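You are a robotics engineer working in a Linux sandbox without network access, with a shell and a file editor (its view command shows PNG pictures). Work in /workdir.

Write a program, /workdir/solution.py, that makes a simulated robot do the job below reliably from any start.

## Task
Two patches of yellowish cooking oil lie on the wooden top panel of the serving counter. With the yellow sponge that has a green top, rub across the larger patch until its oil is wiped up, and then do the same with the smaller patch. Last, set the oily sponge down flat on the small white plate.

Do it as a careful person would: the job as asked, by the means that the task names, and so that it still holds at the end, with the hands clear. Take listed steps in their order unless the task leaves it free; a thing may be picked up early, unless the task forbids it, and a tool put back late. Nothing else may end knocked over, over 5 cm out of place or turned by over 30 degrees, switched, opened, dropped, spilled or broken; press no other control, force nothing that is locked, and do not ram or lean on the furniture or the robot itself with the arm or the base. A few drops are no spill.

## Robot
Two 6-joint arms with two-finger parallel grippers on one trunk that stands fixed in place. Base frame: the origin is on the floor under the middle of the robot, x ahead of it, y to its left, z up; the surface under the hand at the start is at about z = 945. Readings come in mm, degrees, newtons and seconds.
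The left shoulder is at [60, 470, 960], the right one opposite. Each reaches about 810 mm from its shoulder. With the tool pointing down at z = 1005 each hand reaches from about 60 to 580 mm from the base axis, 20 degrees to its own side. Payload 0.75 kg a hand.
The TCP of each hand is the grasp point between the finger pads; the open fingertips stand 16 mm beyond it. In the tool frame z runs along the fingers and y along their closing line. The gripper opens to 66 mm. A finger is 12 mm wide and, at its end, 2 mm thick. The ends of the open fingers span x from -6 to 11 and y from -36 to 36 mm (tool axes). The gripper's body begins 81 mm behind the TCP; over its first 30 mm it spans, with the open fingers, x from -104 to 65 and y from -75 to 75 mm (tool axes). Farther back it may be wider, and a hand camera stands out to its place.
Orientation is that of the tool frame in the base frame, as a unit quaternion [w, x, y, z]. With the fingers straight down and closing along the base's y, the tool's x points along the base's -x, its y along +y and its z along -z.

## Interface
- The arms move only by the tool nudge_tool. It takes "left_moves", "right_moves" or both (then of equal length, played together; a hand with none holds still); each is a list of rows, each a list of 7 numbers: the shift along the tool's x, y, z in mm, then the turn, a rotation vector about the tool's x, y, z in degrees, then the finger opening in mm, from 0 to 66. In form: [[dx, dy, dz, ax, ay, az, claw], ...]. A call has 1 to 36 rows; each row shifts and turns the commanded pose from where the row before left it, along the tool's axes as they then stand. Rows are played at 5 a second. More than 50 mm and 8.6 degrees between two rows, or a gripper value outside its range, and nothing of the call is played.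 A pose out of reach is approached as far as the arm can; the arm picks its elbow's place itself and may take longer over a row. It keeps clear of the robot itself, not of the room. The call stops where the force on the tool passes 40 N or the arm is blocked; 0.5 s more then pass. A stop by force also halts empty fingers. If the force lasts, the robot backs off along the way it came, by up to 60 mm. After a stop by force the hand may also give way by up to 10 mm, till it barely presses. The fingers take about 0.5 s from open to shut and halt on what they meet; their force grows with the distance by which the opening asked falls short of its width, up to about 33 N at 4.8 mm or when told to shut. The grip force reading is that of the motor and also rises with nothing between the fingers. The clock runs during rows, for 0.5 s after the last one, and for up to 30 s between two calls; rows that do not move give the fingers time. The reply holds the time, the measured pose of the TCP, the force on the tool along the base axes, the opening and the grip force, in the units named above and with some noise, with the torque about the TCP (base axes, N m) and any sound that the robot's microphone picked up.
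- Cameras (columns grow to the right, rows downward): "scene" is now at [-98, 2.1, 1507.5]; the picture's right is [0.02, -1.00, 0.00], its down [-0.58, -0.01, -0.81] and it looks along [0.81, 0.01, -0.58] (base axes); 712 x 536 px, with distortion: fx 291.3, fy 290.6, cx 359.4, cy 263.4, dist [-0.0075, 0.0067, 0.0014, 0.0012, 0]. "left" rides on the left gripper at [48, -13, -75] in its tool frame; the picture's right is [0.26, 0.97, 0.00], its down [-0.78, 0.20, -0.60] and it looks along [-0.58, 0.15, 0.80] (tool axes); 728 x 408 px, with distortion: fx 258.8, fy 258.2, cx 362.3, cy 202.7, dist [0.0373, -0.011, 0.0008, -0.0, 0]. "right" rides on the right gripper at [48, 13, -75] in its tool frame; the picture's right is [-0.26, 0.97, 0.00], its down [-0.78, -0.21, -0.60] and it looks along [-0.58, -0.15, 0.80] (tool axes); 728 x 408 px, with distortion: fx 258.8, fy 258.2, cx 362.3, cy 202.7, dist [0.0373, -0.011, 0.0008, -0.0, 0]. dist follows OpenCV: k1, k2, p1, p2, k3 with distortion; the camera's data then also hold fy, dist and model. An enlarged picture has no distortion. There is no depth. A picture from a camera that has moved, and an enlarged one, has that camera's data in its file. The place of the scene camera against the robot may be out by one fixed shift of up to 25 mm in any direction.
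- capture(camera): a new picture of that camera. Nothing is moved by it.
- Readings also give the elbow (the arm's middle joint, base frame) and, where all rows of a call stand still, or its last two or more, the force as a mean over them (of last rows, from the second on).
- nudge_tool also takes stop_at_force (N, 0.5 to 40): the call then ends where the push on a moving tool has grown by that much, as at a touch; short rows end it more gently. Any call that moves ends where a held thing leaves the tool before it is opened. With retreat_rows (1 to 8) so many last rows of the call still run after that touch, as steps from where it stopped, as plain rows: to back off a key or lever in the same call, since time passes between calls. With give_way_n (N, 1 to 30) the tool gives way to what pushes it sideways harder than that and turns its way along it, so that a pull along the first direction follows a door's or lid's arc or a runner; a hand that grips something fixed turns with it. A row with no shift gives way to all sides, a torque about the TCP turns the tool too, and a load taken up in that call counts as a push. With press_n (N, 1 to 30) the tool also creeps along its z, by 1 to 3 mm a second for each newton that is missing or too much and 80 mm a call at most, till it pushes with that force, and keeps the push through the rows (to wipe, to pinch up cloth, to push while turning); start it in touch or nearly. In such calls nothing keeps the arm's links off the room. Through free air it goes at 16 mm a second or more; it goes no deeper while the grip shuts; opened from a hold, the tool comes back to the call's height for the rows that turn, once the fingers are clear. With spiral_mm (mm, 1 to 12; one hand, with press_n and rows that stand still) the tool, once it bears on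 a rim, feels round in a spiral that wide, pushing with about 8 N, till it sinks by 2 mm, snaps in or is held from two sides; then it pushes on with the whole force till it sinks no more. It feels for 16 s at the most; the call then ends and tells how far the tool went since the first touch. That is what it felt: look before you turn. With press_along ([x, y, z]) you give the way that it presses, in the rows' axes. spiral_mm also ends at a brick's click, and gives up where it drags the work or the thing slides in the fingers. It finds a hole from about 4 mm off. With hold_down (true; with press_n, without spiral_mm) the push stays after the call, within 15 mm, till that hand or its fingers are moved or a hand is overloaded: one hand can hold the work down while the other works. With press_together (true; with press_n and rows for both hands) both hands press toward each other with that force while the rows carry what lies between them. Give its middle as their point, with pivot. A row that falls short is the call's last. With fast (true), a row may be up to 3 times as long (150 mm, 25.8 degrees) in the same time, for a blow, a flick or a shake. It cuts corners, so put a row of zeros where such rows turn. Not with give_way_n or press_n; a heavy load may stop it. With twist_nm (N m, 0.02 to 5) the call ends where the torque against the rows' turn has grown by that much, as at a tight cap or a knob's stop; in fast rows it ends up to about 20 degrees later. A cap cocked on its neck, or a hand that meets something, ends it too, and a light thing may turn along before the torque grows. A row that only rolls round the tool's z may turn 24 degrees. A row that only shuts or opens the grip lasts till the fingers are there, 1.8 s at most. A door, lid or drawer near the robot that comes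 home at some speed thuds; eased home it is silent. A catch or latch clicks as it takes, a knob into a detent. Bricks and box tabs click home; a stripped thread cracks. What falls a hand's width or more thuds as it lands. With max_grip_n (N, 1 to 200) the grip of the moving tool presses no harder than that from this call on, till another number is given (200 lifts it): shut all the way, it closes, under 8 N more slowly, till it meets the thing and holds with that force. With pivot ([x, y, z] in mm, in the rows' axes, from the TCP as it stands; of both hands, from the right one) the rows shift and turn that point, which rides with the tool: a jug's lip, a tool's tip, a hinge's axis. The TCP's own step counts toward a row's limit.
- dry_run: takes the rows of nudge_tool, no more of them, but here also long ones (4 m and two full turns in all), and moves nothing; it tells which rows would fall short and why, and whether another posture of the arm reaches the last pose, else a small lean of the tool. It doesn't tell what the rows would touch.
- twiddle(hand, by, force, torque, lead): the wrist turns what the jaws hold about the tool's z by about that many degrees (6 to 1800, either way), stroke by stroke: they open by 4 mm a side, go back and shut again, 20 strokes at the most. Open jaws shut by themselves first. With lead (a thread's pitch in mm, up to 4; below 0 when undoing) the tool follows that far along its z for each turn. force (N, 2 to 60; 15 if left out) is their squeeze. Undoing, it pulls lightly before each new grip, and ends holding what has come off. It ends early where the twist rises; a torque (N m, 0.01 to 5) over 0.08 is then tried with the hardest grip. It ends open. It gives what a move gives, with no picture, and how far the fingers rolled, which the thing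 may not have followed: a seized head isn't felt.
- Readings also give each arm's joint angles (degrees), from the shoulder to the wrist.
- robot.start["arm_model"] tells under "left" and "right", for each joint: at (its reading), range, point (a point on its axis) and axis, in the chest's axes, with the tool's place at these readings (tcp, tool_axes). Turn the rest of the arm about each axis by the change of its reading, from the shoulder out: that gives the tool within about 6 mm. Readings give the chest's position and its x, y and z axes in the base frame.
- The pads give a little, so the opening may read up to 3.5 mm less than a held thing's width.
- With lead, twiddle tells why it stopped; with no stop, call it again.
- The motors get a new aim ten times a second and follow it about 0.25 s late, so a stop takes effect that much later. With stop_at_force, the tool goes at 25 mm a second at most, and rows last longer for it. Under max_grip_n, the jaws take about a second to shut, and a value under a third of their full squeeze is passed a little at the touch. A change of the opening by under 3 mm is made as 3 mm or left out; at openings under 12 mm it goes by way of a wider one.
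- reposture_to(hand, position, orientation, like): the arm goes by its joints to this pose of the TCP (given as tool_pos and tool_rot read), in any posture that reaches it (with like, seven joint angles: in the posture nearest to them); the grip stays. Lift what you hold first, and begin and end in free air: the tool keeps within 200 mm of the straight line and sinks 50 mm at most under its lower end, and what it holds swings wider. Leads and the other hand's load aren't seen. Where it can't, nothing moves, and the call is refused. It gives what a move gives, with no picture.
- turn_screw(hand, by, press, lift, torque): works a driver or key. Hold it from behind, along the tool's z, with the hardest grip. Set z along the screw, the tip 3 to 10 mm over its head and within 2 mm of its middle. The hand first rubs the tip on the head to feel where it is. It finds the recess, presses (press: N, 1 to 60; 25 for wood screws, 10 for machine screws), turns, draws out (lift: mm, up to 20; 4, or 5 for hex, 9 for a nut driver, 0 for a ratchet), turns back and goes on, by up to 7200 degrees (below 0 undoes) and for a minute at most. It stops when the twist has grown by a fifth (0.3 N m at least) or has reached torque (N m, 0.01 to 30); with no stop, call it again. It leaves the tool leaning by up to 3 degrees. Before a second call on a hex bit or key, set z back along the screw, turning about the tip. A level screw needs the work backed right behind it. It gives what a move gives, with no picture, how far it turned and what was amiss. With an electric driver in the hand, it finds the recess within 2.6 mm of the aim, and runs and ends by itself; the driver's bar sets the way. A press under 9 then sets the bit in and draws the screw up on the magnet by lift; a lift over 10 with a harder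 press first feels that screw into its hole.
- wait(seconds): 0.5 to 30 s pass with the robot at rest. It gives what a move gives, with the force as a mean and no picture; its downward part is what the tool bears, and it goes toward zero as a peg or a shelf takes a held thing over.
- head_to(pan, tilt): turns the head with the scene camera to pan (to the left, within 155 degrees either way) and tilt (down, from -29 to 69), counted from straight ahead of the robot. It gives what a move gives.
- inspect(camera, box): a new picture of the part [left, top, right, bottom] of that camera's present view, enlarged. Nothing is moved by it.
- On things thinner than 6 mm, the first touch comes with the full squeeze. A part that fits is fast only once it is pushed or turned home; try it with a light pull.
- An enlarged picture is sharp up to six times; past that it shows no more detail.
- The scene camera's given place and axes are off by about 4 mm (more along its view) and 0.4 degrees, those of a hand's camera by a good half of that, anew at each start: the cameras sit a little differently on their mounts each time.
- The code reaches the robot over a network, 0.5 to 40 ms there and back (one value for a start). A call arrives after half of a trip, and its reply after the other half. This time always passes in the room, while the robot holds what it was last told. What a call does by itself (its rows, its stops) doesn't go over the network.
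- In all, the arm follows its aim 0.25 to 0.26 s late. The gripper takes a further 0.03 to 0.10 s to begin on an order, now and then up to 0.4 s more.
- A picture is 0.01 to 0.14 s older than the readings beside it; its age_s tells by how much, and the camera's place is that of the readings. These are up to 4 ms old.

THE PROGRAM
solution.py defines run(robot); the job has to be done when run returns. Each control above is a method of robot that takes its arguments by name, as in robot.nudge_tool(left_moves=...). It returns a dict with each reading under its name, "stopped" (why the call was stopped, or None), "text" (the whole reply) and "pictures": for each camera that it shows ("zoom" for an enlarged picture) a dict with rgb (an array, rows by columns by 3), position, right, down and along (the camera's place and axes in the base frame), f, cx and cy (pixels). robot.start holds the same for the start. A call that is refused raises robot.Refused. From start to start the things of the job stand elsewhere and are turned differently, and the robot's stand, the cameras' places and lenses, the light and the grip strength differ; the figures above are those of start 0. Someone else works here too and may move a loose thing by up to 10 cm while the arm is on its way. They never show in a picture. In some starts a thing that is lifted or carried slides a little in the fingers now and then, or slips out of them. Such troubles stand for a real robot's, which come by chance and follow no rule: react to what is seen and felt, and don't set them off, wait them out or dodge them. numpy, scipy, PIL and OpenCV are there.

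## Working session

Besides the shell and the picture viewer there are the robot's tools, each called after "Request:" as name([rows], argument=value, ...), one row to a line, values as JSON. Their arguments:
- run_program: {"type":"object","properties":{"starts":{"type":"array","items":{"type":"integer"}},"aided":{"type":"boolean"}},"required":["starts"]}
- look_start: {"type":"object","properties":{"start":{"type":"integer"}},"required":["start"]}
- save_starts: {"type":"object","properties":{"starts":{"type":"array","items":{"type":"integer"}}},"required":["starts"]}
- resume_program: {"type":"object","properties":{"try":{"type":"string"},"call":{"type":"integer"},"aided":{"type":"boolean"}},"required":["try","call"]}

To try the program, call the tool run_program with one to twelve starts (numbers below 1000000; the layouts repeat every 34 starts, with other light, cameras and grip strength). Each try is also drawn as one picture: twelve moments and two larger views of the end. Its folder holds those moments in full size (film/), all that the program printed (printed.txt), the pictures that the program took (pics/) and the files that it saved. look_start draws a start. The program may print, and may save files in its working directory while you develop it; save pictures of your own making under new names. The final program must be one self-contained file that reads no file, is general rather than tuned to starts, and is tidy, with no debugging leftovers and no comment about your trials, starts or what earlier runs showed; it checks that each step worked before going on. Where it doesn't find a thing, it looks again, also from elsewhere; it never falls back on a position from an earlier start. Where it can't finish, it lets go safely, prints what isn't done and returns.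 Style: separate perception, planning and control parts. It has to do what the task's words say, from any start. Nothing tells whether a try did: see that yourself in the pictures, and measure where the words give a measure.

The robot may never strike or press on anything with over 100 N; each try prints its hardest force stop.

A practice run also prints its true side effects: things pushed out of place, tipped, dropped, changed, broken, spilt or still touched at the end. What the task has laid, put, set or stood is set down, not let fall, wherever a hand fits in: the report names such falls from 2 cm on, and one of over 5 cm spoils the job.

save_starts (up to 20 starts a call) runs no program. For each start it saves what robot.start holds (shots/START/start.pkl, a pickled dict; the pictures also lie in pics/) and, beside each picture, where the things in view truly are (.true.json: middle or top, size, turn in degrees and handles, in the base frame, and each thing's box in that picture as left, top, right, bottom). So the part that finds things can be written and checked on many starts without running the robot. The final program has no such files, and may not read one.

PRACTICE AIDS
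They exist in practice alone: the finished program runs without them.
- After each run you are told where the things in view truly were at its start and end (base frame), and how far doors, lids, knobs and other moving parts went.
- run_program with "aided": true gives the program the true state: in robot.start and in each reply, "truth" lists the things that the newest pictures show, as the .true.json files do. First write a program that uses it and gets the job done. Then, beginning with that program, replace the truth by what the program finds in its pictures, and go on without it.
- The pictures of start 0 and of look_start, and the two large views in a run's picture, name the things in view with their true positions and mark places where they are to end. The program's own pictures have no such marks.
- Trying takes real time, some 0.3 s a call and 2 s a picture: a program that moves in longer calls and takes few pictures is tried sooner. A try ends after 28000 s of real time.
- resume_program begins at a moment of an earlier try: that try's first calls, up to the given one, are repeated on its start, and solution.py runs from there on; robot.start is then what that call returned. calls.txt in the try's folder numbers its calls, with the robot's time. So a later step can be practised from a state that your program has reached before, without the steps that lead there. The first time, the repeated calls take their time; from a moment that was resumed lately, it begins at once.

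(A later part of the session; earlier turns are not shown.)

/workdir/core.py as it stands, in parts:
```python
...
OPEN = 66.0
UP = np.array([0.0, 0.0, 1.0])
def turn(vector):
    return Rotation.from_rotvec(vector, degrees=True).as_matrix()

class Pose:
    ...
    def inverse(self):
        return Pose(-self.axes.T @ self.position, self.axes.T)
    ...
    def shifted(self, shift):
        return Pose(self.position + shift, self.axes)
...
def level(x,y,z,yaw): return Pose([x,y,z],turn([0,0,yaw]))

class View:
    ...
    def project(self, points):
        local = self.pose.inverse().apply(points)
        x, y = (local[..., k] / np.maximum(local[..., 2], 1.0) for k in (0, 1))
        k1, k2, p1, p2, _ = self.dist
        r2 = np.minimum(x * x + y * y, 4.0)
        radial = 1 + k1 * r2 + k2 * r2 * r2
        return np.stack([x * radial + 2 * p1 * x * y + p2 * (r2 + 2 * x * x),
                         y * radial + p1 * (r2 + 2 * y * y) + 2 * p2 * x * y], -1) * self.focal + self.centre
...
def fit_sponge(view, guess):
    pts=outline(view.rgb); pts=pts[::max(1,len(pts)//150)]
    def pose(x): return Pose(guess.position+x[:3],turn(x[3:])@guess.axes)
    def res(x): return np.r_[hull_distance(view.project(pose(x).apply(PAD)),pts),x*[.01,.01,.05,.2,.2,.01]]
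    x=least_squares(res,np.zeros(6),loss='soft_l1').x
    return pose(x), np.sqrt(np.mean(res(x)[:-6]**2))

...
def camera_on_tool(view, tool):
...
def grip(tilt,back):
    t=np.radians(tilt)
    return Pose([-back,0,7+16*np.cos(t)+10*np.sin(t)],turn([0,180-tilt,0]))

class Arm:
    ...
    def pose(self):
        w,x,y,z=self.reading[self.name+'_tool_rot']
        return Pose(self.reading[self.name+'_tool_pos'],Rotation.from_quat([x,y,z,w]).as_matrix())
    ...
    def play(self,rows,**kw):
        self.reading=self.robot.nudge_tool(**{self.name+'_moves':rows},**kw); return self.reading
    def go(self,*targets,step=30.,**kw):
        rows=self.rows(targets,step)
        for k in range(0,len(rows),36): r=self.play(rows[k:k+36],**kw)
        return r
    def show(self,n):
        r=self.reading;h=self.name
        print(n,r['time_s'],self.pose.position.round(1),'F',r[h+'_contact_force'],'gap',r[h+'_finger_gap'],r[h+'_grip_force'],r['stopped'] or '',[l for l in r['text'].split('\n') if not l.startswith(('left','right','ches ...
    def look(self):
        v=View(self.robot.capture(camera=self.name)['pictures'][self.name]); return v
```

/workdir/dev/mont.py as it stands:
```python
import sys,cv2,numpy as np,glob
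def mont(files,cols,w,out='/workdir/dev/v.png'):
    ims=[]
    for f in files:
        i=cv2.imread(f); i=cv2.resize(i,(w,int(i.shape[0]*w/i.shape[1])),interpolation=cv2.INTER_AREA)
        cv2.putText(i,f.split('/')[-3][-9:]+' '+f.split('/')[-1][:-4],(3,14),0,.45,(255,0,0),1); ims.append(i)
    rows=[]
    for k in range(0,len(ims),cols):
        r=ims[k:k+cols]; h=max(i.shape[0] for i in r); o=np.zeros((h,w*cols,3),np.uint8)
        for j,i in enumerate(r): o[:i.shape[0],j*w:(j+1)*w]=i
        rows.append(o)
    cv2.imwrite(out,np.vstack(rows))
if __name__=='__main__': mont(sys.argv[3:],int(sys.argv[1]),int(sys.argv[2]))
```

View /workdir/dev/v.png

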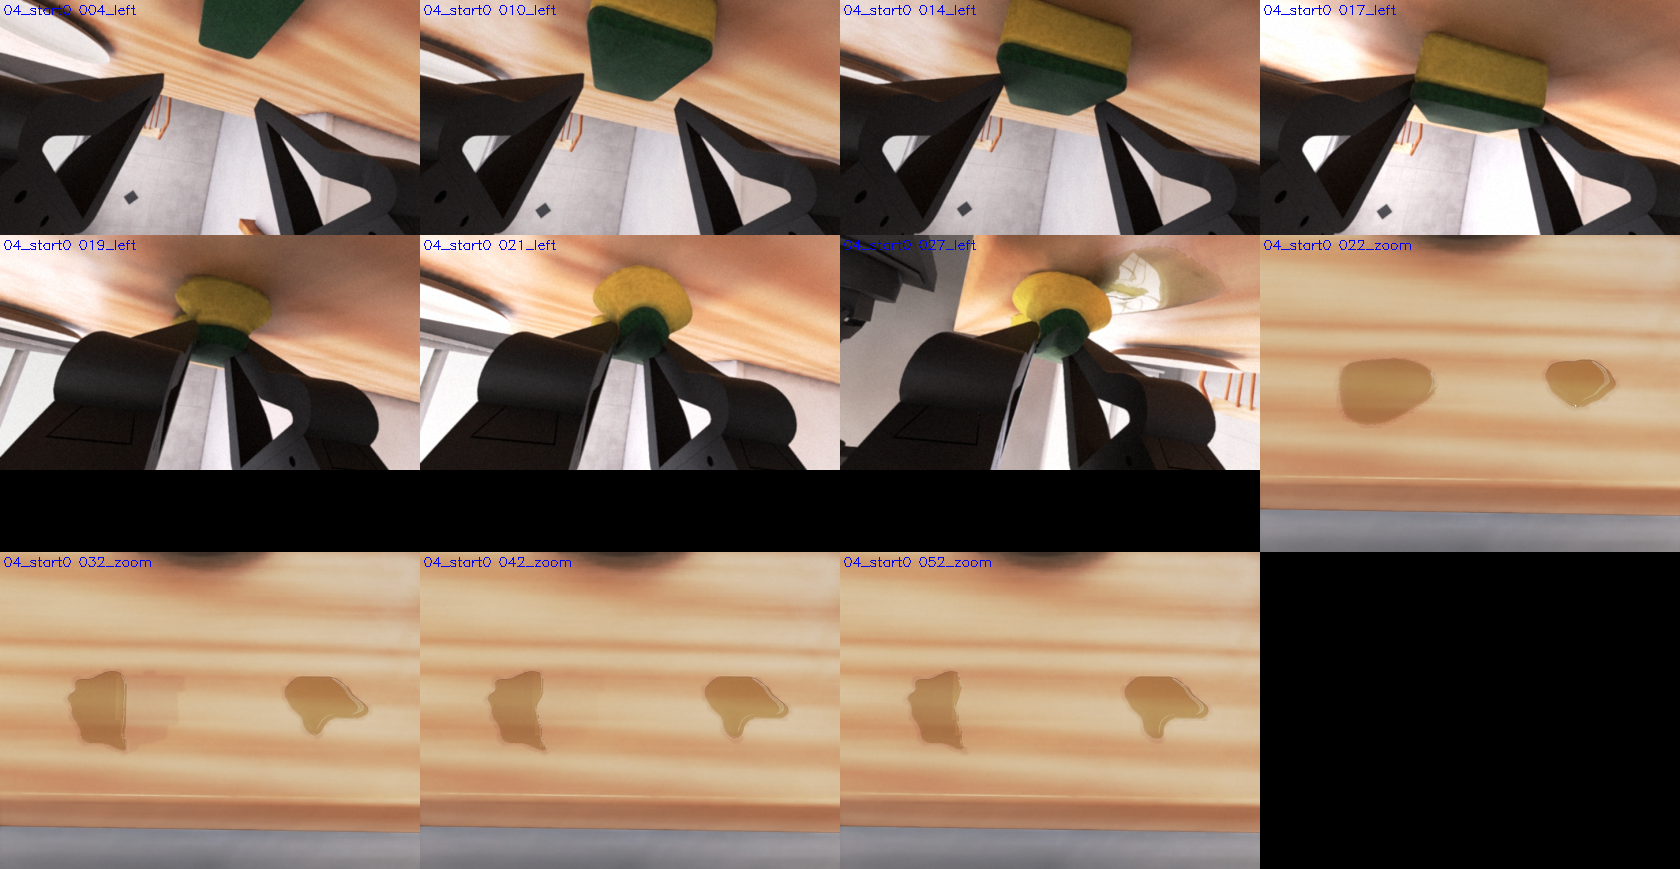

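```bash
cd /workdir; cat > solution.py <<'E'
import sys; sys.path.insert(0,'/workdir')
from core import *
import pickle
def run(robot):
    np.set_printoptions(suppress=True,precision=1)
    L,R=Arm(robot,'left'),Arm(robot,'right')
    R.go(Pose([300,-470,1160],turn([0,180,0])))
    mount,sh,e=camera_on_tool(View(robot.start['pictures']['left']),L.pose); print('mount',sh,e)
    sp=level(356,199,945,6); g=grip(45,10)
    robot.inspect(camera='scene',box=[320,315,450,400])
    L.go((sp@g).shifted([0,0,70]))
    for h in (34,34,14,0):
        v=L.look(); v.pose=L.pose@mount
        sp,rms=fit_sponge(v,sp)
        L.go((sp@g).shifted(h*sp.axes[:,2]),step=10)
    g=sp.inverse()@L.pose; off=sp.position-[356,199,945]; print(g,off)
    def inhand():
        v=L.look(); v.pose=L.pose@mount; s2,rms=fit_sponge(v,L.pose@g.inverse()); print('   sponge',s2,'%.2f'%rms,(s2.inverse()@L.pose).position)
    L.opening=0
    for f in (3,5,7,10):
        L.play([[0,0,0,0,0,0,0]]*2,max_grip_n=f); L.show('shut %d'%f); inhand()
    L.go(L.pose.shifted([0,0,60])); L.show('lift'); inhand()
    robot.wait(seconds=20)
    robot.inspect(camera='scene',box=[320,315,450,400])
    def at(x,y,h): return level(x+off[0],y+off[1],945+off[2]+h,-55)@g
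    for k,y in enumerate((13,13,-124)):
        L.go(at(280,y,50)); L.show('over')
        L.go(at(280,y,8),step=10); L.show('near')
        down=[float(v) for v in L.pose.axes.T@-UP]
        for j in range(3):
            L.play([[0,0,0,0,0,0,0]]*8,press_n=6,press_along=down); L.show('press')
        inhand()
        p=L.pose
        for j in range(4 if k else 1):
            L.go(L.pose.shifted([90*(-1)**j,0,0]),step=12,press_n=6,press_along=down); L.show('stroke')
        inhand()
        L.go(L.pose.shifted([0,0,60])); L.show('lift')
        L.go(at(330,230,90)); L.show('aside')
        robot.inspect(camera='scene',box=[320,315,450,400])
    L.go(at(543,-51,70)); L.show('plate'); inhand()
    robot.inspect(camera='scene',box=[320,240,450,340])
    for h in (30,20,15,10,5,0):
        L.go(at(543,-51,h),step=10); L.show('down %d'%h)
    L.opening=OPEN; L.play([[0,0,0,0,0,0,66]]*2); L.show('open')
    L.go(L.pose.shifted([0,0,60]),step=10); L.show('up')
    L.go(at(330,230,90)); L.show('aside')
    robot.inspect(camera='scene',box=[320,240,450,340])
E
```

```text
(no output)
```

Request:
run_program(starts=[0], aided=true)

```text
start 0: the program ran to its end; ended at 112 s after 75 calls; force stops 2, the hardest at 40 N; side effects: none; picture: runs/005_start0/film.png
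truly, at the start (base frame, mm): sponge middle [356.0, 199.0, 961.0]; small tea plate middle [543.0, -51.0, 955.0], turned -113.0 degrees; nail brush middle [500.0, -300.0, 962.0], turned -90.0 degrees
truly, at the end (base frame, mm): sponge middle [544.0, -51.0, 967.0]; small tea plate middle [543.0, -51.0, 955.0], turned -113.0 degrees; nail brush middle [500.0, -300.0, 962.0], turned -90.0 degrees
 961.0], 982.0)]
stroke 90.4 [ 327.  -122.7  959.3] F [5.1, -10.4, 3.6] gap 38.2 8.7 stopped in row 8 (left hand): the force on the tool passed its limit at 40 N (the readings are from after the stop); the commanded pose is now the measured one ['stops so far: 2, the hardest at 40 N', 'stopped in row 8 (left hand): the force on the tool passed its limit at 40 N (the readings are from after the stop); the commanded pose is now the measured one'] [([326.0, -141.0, 961.0], 979.0)]
stroke 92.6 [ 254.6 -122.8  959.4] F [11.5, -14.5, 8.2] gap 39.0 10.7  ['stops so far: 2, the hardest at 40 N'] [([252.0, -143.0, 960.0], 982.0)]
   sponge [ 258.6 -140.8  934.9] ypr [-73.5  -0.6   5.6] 3.29 [-18.1   3.6  24.5]
lift 93.5 [ 240.3 -123.9  983.3] F [0.6, 0.6, -8.1] gap 38.2 8.6  ['stops so far: 2, the hardest at 40 N'] [([239.0, -144.0, 979.0], 998.0)]
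aside 96.7 [ 323.2  247.9 1066.1] F [10.2, -7.1, 2.4] gap 38.2 8.2  ['stops so far: 2, the hardest at 40 N'] [([331.0, 235.0, 1058.0], 1076.0)]
plate 99.6 [ 539.3  -25.5 1040.4] F [-20.9, 20.1, -9.2] gap 38.2 9.0  ['stops so far: 2, the hardest at 40 N'] [([545.0, -42.0, 1034.0], 1051.0)]
   sponge [ 511.4  -18.3 1018.7] ypr [-37.6   6.9   2.4] 4.59 [23.7 12.4 24.2]
down 30 101.2 [ 538.8  -33.6 1005.1] F [4.4, -3.1, 6.0] gap 38.2 8.4  ['stops so far: 2, the hardest at 40 N'] [([545.0, -50.0, 999.0], 1016.0)]
down 20 102.1 [537.1 -33.  975. ] F [15.2, -14.2, 5.2] gap 38.2 8.4  ['stops so far: 2, the hardest at 40 N'] [([542.0, -50.0, 969.0], 986.0)]
down 15 102.8 [537.4 -33.4 978.4] F [4.8, -3.2, -0.3] gap 38.2 7.9  ['stops so far: 2, the hardest at 40 N'] [([543.0, -50.0, 972.0], 989.0)]
down 10 103.5 [538.1 -33.3 973.7] F [22.1, -21.3, 4.2] gap 38.2 8.7  ['stops so far: 2, the hardest at 40 N'] [([543.0, -50.0, 968.0], 985.0)]
down 5 104.3 [538.  -33.3 973.4] F [20.0, -19.7, 4.0] gap 38.2 8.9  ['stops so far: 2, the hardest at 40 N'] [([543.0, -50.0, 968.0], 985.0)]
down 0 105.0 [537.3 -33.6 970.7] F [21.5, -21.7, 4.8] gap 38.2 8.8  ['stops so far: 2, the hardest at 40 N'] [([543.0, -50.0, 968.0], 984.0)]
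open 107.5 [538.5 -34.3 971.9] F [9.6, -9.1, 3.7] gap 65.9 0.0  ['stops so far: 2, the hardest at 40 N'] [([544.0, -51.0, 967.0], 983.0)]
up 109.5 [ 536.4  -32.1 1034.8] F [-12.8, 14.4, -8.3] gap 65.9 0.2  ['stops so far: 2, the hardest at 40 N'] [([544.0, -51.0, 967.0], 983.0)]
aside 112.4 [ 324.8  246.7 1060.8] F [8.4, -7.2, 2.5] gap 65.9 0.0  ['stops so far: 2, the hardest at 40 N'] [([544.0, -51.0, 967.0], 983.0)]
```

```bash
cd /workdir; head -48 runs/005_start0/printed.txt | sed "s/stopped in row \([0-9]*\).*measured one/STOP\1/; s/\['stops so far[^]]*\]//" | cut -c1-170; python3 dev/mont.py 4 420 $(ls runs/005_start0/pics/*_left.png | sed -n '6p;9p;11p;17p;18p') runs/005_start0/pics/*zoom.png
```

```text
mount [ 1.9 -1.6 -0.2] 0.6813794032431986
[-9.5  0.  25.6] ypr [-179.8   44.6  179.9] [ 0.1 10.5 -2. ]
shut 3 10.7 [348.2 207.  968.5] F [2.5, -0.2, 5.1] gap 58.5 3.1  [] [([356.0, 199.0, 961.0], 977.0)]
   sponge [359.2 209.3 942.3] ypr [7.2 1.2 2.1] 0.82 [-11.7   0.   26. ]
shut 5 11.6 [348.1 206.9 968.4] F [0.1, 2.1, 3.4] gap 55.0 3.6  [] [([356.0, 199.0, 961.0], 977.0)]
   sponge [360.5 209.8 942. ] ypr [6.8 0.9 2. ] 1.03 [-13.   -0.5  26.2]
shut 7 13.1 [348.  206.9 968. ] F [0.1, -4.4, 5.8] gap 51.1 4.9  [] [([356.0, 199.0, 961.0], 977.0)]
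   sponge [361.9 209.7 941.5] ypr [6.2 0.5 1.7] 1.25 [-14.3  -0.5  26.4]
shut 10 14.1 [348.5 207.3 967.9] F [1.3, -4.2, 5.8] gap 47.6 6.7  [] [([356.0, 199.0, 961.0], 977.0)]
   sponge [365.8 211.3 940.8] ypr [ 5.9 -0.2  1.4] 1.06 [-17.5  -1.5  27.2]
lift 15.2 [ 348.2  206.5 1013.3] F [1.2, 1.4, -9.3] gap 42.9 6.9  [] [([357.0, 199.0, 1006.0], 1022.0)]
   sponge [360.5 208.7 985.5] ypr [14.  -0.6  4. ] 3.56 [-12.2   2.8  27.8]
over 38.1 [ 271.    37.1 1030.8] F [-6.0, 10.9, -1.5] gap 39.4 7.9  [] [([272.0, 18.0, 1025.0], 1044.0)]
near 39.8 [277.2  25.6 983.4] F [-1.0, -3.0, 5.7] gap 39.4 7.7  [] [([276.0, 6.0, 977.0], 996.0)]
press 41.9 [277.3  25.1 969. ] F [-0.1, -2.4, 7.8] gap 39.4 7.7  [] [([276.0, 5.0, 963.0], 982.0)]
press 44.0 [278.3  24.3 964.9] F [0.1, -0.3, 6.6] gap 39.8 8.5  [] [([276.0, 5.0, 961.0], 978.0)]
press 46.1 [278.7  24.3 963.5] F [0.1, -2.8, 12.1] gap 39.8 9.1  [] [([276.0, 5.0, 961.0], 978.0)]
   sponge [269.2  11.1 939.9] ypr [-74.8   0.7  -3.4] 3.12 [-10.5  11.2  24.2]
stroke 48.4 [357.6  18.2 960.7] F [-13.9, 9.8, 6.8] gap 39.8 9.6  [] [([357.0, 1.0, 961.0], 978.0)]
   sponge [371.    0.4 936.5] ypr [-56.9   1.4   2.6] 5.60 [-22.8  -0.5  23.7]
lift 49.4 [367.8  24.7 985.1] F [0.1, 0.3, -7.1] gap 39.4 7.7  [] [([370.0, 7.0, 980.0], 996.0)]
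aside 51.6 [ 323.2  247.7 1066.2] F [9.5, -8.4, 2.0] gap 39.4 8.0  [] [([331.0, 235.0, 1058.0], 1076.0)]
over 53.7 [ 274.3   37.3 1020.3] F [-4.0, 12.0, -4.4] gap 38.6 7.8  [] [([274.0, 18.0, 1014.0], 1032.0)]
near 55.4 [275.7  28.4 983.4] F [-0.2, -0.1, 6.6] gap 38.6 7.1  [] [([275.0, 9.0, 976.0], 994.0)]
press 57.5 [275.2  26.7 968.8] F [-0.4, -2.2, 7.3] gap 38.6 8.5  [] [([274.0, 7.0, 962.0], 979.0)]
press 59.6 [275.9  25.9 964.7] F [-0.5, -1.2, 10.0] gap 39.0 8.7  [] [([273.0, 7.0, 961.0], 978.0)]
press 61.8 [275.9  26.  963.4] F [0.6, 0.4, 10.7] gap 39.0 8.7  [] [([273.0, 7.0, 961.0], 978.0)]
   sponge [272.2  12.2 937.7] ypr [-70.1   2.3  -1. ] 3.29 [-12.8   7.7  25.3]
stroke 64.0 [355.4  20.9 959.5] F [-13.0, 9.6, 6.5] gap 39.0 9.4  [] [([355.0, 3.0, 960.0], 978.0)]
stroke 66.1 [292.   25.8 959.8] F [13.6, -8.9, 10.6] gap 39.4 10.3  [] [([291.0, 6.0, 961.0], 981.0)]
stroke 67.7 [306.   19.7 959.4] F [4.1, -2.4, 0.8] gap 39.0 8.6 STOP6'] [([304.0, 1.0, 961.0], 979.0)]
stroke 69.8 [216.8  18.9 951.3] F [1.7, -1.8, 4.7] gap 38.6 8.1   [([211.0, 0.0, 948.0], 978.0)]
   sponge [188.5  25.3 935.3] ypr [-40.9  -3.5   1.8] 5.62 [26.5 14.1 13.9]
lift 70.8 [213.7  24.2 987.1] F [1.5, -0.2, -9.8] gap 38.6 7.8   [([211.0, 4.0, 981.0], 999.0)]
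aside 73.1 [ 325.5  246.4 1060.3] F [1.2, -2.8, -7.6] gap 38.6 8.0   [([333.0, 234.0, 1052.0], 1069.0)]
over 76.0 [ 278.1 -102.6 1027.8] F [-3.9, 17.5, -4.2] gap 38.6 7.2   [([278.0, -122.0, 1022.0], 1040.0)]
near 77.7 [ 276.  -108.6  982.7] F [1.3, -2.4, 5.5] gap 38.6 8.4   [([275.0, -128.0, 976.0], 994.0)]
press 79.8 [ 276.3 -110.2  966.4] F [0.8, -3.2, 8.1] gap 39.0 8.5   [([275.0, -130.0, 962.0], 979.0)]
press 82.0 [ 276.6 -110.2  962.7] F [0.2, 1.6, 9.1] gap 39.0 9.6   [([275.0, -130.0, 961.0], 978.0)]
press 84.1 [ 276.5 -110.9  961.8] F [-0.5, -0.3, 9.4] gap 39.0 9.4   [([275.0, -130.0, 961.0], 978.0)]
   sponge [ 264.3 -120.   938.4] ypr [-70.9   3.4  -0. ] 3.81 [-6.  14.5 23.1]
stroke 86.2 [ 348.6 -119.8  959.1] F [-13.0, 14.3, 6.9] gap 39.4 9.4   [([347.0, -138.0, 961.0], 979.0)]
stroke 88.4 [ 300.1 -109.1  958.9] F [15.0, -13.6, 11.5] gap 39.4 9.9   [([300.0, -130.0, 961.0], 982.0)]
stroke 90.4 [ 327.  -122.7  959.3] F [5.1, -10.4, 3.6] gap 38.2 8.7 STOP8'] [([326.0, -141.0, 961.0], 979.0)]
stroke 92.6 [ 254.6 -122.8  959.4] F [11.5, -14.5, 8.2] gap 39.0 10.7   [([252.0, -143.0, 960.0], 982.0)]
   sponge [ 258.6 -140.8  934.9] ypr [-73.5  -0.6   5.6] 3.29 [-18.1   3.6  24.5]
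lift 93.5 [ 240.3 -123.9  983.3] F [0.6, 0.6, -8.1] gap 38.2 8.6   [([239.0, -144.0, 979.0], 998.0)]
aside 96.7 [ 323.2  247.9 1066.1] F [10.2, -7.1, 2.4] gap 38.2 8.2   [([331.0, 235.0, 1058.0], 1076.0)]
```

View /workdir/dev/v.png

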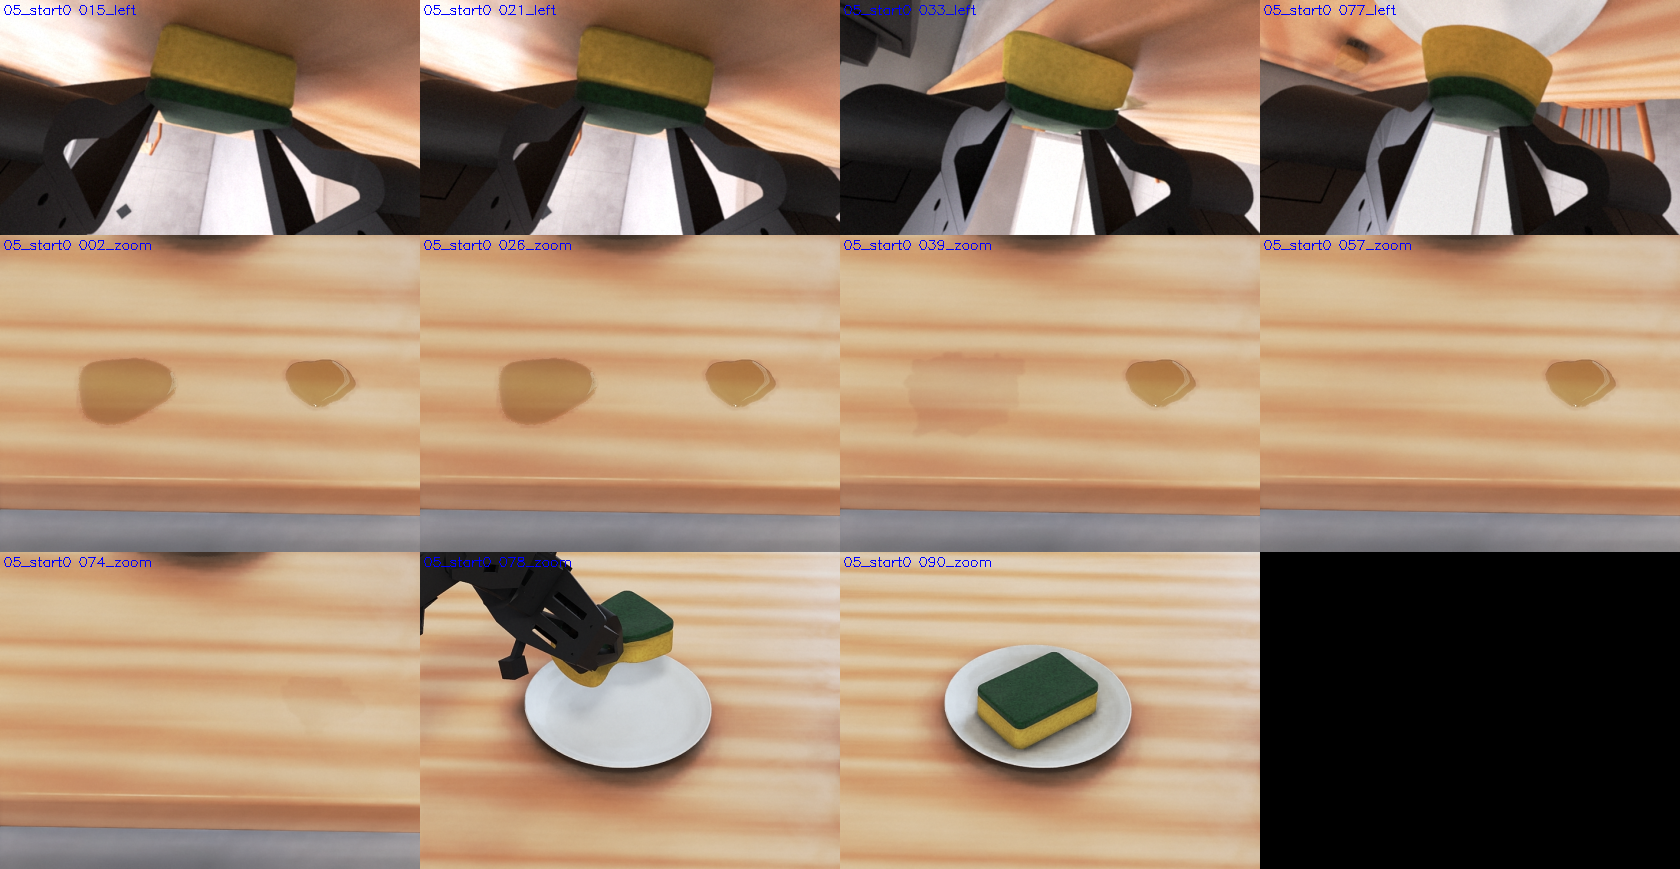

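```bash
cd /workdir; cat > solution.py <<'E'
import sys; sys.path.insert(0,'/workdir')
from core import *
def run(robot):
    L,R=Arm(robot,'left'),Arm(robot,'right')
    R.go(Pose([290,-470,1150],turn([0,180,0])))
    L.go(Pose([290,470,1150],turn([0,180,0])))
    robot.head_to(pan=0,tilt=48)
    v=View(robot.capture(camera='scene')['pictures']['scene'])
    uv=v.project(np.array([[x,y,945.] for x in (220,820) for y in (-430,370)]))
    box=np.r_[np.maximum(uv.min(0),0),np.minimum(uv.max(0),[712,536])]
    robot.inspect(camera='scene',box=[int(b) for b in box])
E
```

```text
(no output)
```

Request:
run_program(starts=[1,4,8,9,12,15,19,23,26,27,31,32])

```text
start 1: the program ran to its end; ended at 5 s after 5 calls; force stops 0; side effects: sponge was laid on the spill, not wiped over it; picture: runs/006_start1/film.png
truly, at the start (base frame, mm): sponge middle [394.0, 71.0, 961.0]; small tea plate middle [513.0, -249.0, 955.0], turned 110.0 degrees; nail brush middle [500.0, -450.0, 962.0], turned -90.0 degrees
truly, at the end (base frame, mm): sponge middle [394.0, 71.0, 961.0]; small tea plate middle [513.0, -249.0, 955.0], turned 110.0 degrees; nail brush middle [500.0, -450.0, 962.0], turned -90.0 degrees

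start 4: the program ran to its end; ended at 4 s after 5 calls; force stops 0; side effects: sponge was laid on the spill, not wiped over it; picture: runs/006_start4/film.png
truly, at the start (base frame, mm): sponge middle [460.0, -29.0, 961.0]; small tea plate middle [556.0, -229.0, 955.0], turned -112.0 degrees; nail brush middle [500.0, -500.0, 962.0], turned -90.0 degrees
truly, at the end (base frame, mm): sponge middle [460.0, -29.0, 961.0]; small tea plate middle [556.0, -229.0, 955.0], turned -112.0 degrees; nail brush middle [500.0, -500.0, 962.0], turned -90.0 degrees

start 8: the program ran to its end; ended at 5 s after 5 calls; force stops 0; side effects: sponge was laid on the spill, not wiped over it; picture: runs/006_start8/film.png
truly, at the start (base frame, mm): sponge middle [381.0, -58.0, 961.0]; small tea plate middle [606.0, -241.0, 955.0], turned 128.0 degrees; nail brush middle [500.0, -500.0, 962.0], turned -90.0 degrees
truly, at the end (base frame, mm): sponge middle [381.0, -58.0, 961.0]; small tea plate middle [606.0, -241.0, 955.0], turned 128.0 degrees; nail brush middle [500.0, -500.0, 962.0], turned -90.0 degrees

start 9: the program ran to its end; ended at 4 s after 5 calls; force stops 0; side effects: sponge was laid on the spill, not wiped over it; picture: runs/006_start9/film.png
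truly, at the start (base frame, mm): sponge middle [405.0, -24.0, 961.0]; small tea plate middle [592.0, -245.0, 955.0], turned -163.0 degrees; nail brush middle [550.0, -500.0, 962.0], turned -90.0 degrees
truly, at the end (base frame, mm): sponge middle [405.0, -24.0, 961.0]; small tea plate middle [592.0, -245.0, 955.0], turned -163.0 degrees; nail brush middle [550.0, -500.0, 962.0], turned -90.0 degrees

start 12: the program ran to its end; ended at 7 s after 5 calls; force stops 0; side effects: sponge was laid on the spill, not wiped over it; picture: runs/006_start12/film.png
truly, at the start (base frame, mm): sponge middle [336.0, 260.0, 961.0]; small tea plate middle [578.0, 186.0, 955.0], turned 110.0 degrees; nail brush middle [500.0, -200.0, 962.0], turned -90.0 degrees
truly, at the end (base frame, mm): sponge middle [336.0, 260.0, 961.0]; small tea plate middle [578.0, 186.0, 955.0], turned 110.0 degrees; nail brush middle [500.0, -200.0, 962.0], turned -90.0 degrees

start 15: the program ran to its end; ended at 7 s after 5 calls; force stops 0; side effects: sponge was laid on the spill, not wiped over it; picture: runs/006_start15/film.png
truly, at the start (base frame, mm): sponge middle [469.0, 272.0, 961.0]; small tea plate middle [644.0, -23.0, 955.0], turned -88.0 degrees; nail brush middle [650.0, -250.0, 962.0], turned -90.0 degrees
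truly, at the end (base frame, mm): sponge middle [469.0, 272.0, 961.0]; small tea plate middle [644.0, -23.0, 955.0], turned -88.0 degrees

start 19: the program ran to its end; ended at 7 s after 5 calls; force stops 0; side effects: sponge was laid on the spill, not wiped over it; picture: runs/006_start19/film.png
truly, at the start (base frame, mm): sponge middle [311.0, 168.0, 961.0]; small tea plate middle [543.0, -202.0, 955.0], turned -165.0 degrees; nail brush middle [500.0, -400.0, 962.0], turned -90.0 degrees
truly, at the end (base frame, mm): sponge middle [311.0, 168.0, 961.0]; small tea plate middle [543.0, -202.0, 955.0], turned -165.0 degrees; nail brush middle [500.0, -400.0, 962.0], turned -90.0 degrees

start 23: the program ran to its end; ended at 6 s after 5 calls; force stops 0; side effects: sponge was laid on the spill, not wiped over it; picture: runs/006_start23/film.png
truly, at the start (base frame, mm): sponge middle [556.0, 53.0, 961.0]; small tea plate middle [702.0, -114.0, 955.0], turned 171.0 degrees; nail brush middle [600.0, -400.0, 962.0], turned -90.0 degrees
truly, at the end (base frame, mm): sponge middle [556.0, 53.0, 961.0]; small tea plate middle [702.0, -114.0, 955.0], turned 171.0 degrees; nail brush middle [600.0, -400.0, 962.0], turned -90.0 degrees

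start 26: the program ran to its end; ended at 7 s after 5 calls; force stops 0; side effects: sponge was laid on the spill, not wiped over it; picture: runs/006_start26/film.png
truly, at the start (base frame, mm): sponge middle [504.0, 268.0, 961.0]; small tea plate middle [701.0, 130.0, 955.0], turned 162.0 degrees; nail brush middle [650.0, -250.0, 962.0], turned -90.0 degrees
truly, at the end (base frame, mm): sponge middle [504.0, 268.0, 961.0]; small tea plate middle [701.0, 130.0, 955.0], turned 162.0 degrees

start 27: the program ran to its end; ended at 4 s after 5 calls; force stops 0; side effects: sponge was laid on the spill, not wiped over it; picture: runs/006_start27/film.png
truly, at the start (base frame, mm): sponge middle [415.0, 59.0, 961.0]; small tea plate middle [610.0, -248.0, 955.0], turned 158.0 degrees; nail brush middle [550.0, -500.0, 962.0], turned -90.0 degrees
truly, at the end (base frame, mm): sponge middle [415.0, 59.0, 961.0]; small tea plate middle [610.0, -248.0, 955.0], turned 158.0 degrees; nail brush middle [550.0, -500.0, 962.0], turned -90.0 degrees

start 31: the program ran to its end; ended at 4 s after 5 calls; force stops 0; side effects: sponge was laid on the spill, not wiped over it; picture: runs/006_start31/film.png
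truly, at the start (base frame, mm): sponge middle [429.0, 269.0, 961.0]; small tea plate middle [585.0, 22.0, 955.0], turned -143.0 degrees; nail brush middle [500.0, -200.0, 962.0], turned -90.0 degrees
truly, at the end (base frame, mm): sponge middle [429.0, 269.0, 961.0]; small tea plate middle [585.0, 22.0, 955.0], turned -143.0 degrees; nail brush middle [500.0, -200.0, 962.0], turned -90.0 degrees

start 32: the program ran to its end; ended at 7 s after 5 calls; force stops 0; side effects: sponge was laid on the spill, not wiped over it; picture: runs/006_start32/film.png
truly, at the start (base frame, mm): sponge middle [503.0, 188.0, 961.0]; small tea plate middle [714.0, 130.0, 955.0], turned -125.0 degrees; nail brush middle [650.0, -250.0, 962.0], turned -90.0 degrees
truly, at the end (base frame, mm): sponge middle [503.0, 188.0, 961.0]; small tea plate middle [714.0, 130.0, 955.0], turned -125.0 degrees
```

```bash
cd /workdir; ls runs/006_start1/pics; python3 dev/mont.py 4 420 runs/006_start*/pics/*zoom.png
```

```text
000_left.json
000_left.png
000_right.json
000_right.png
000_scene.json
000_scene.png
004_scene.json
004_scene.png
005_zoom.json
005_zoom.png
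```

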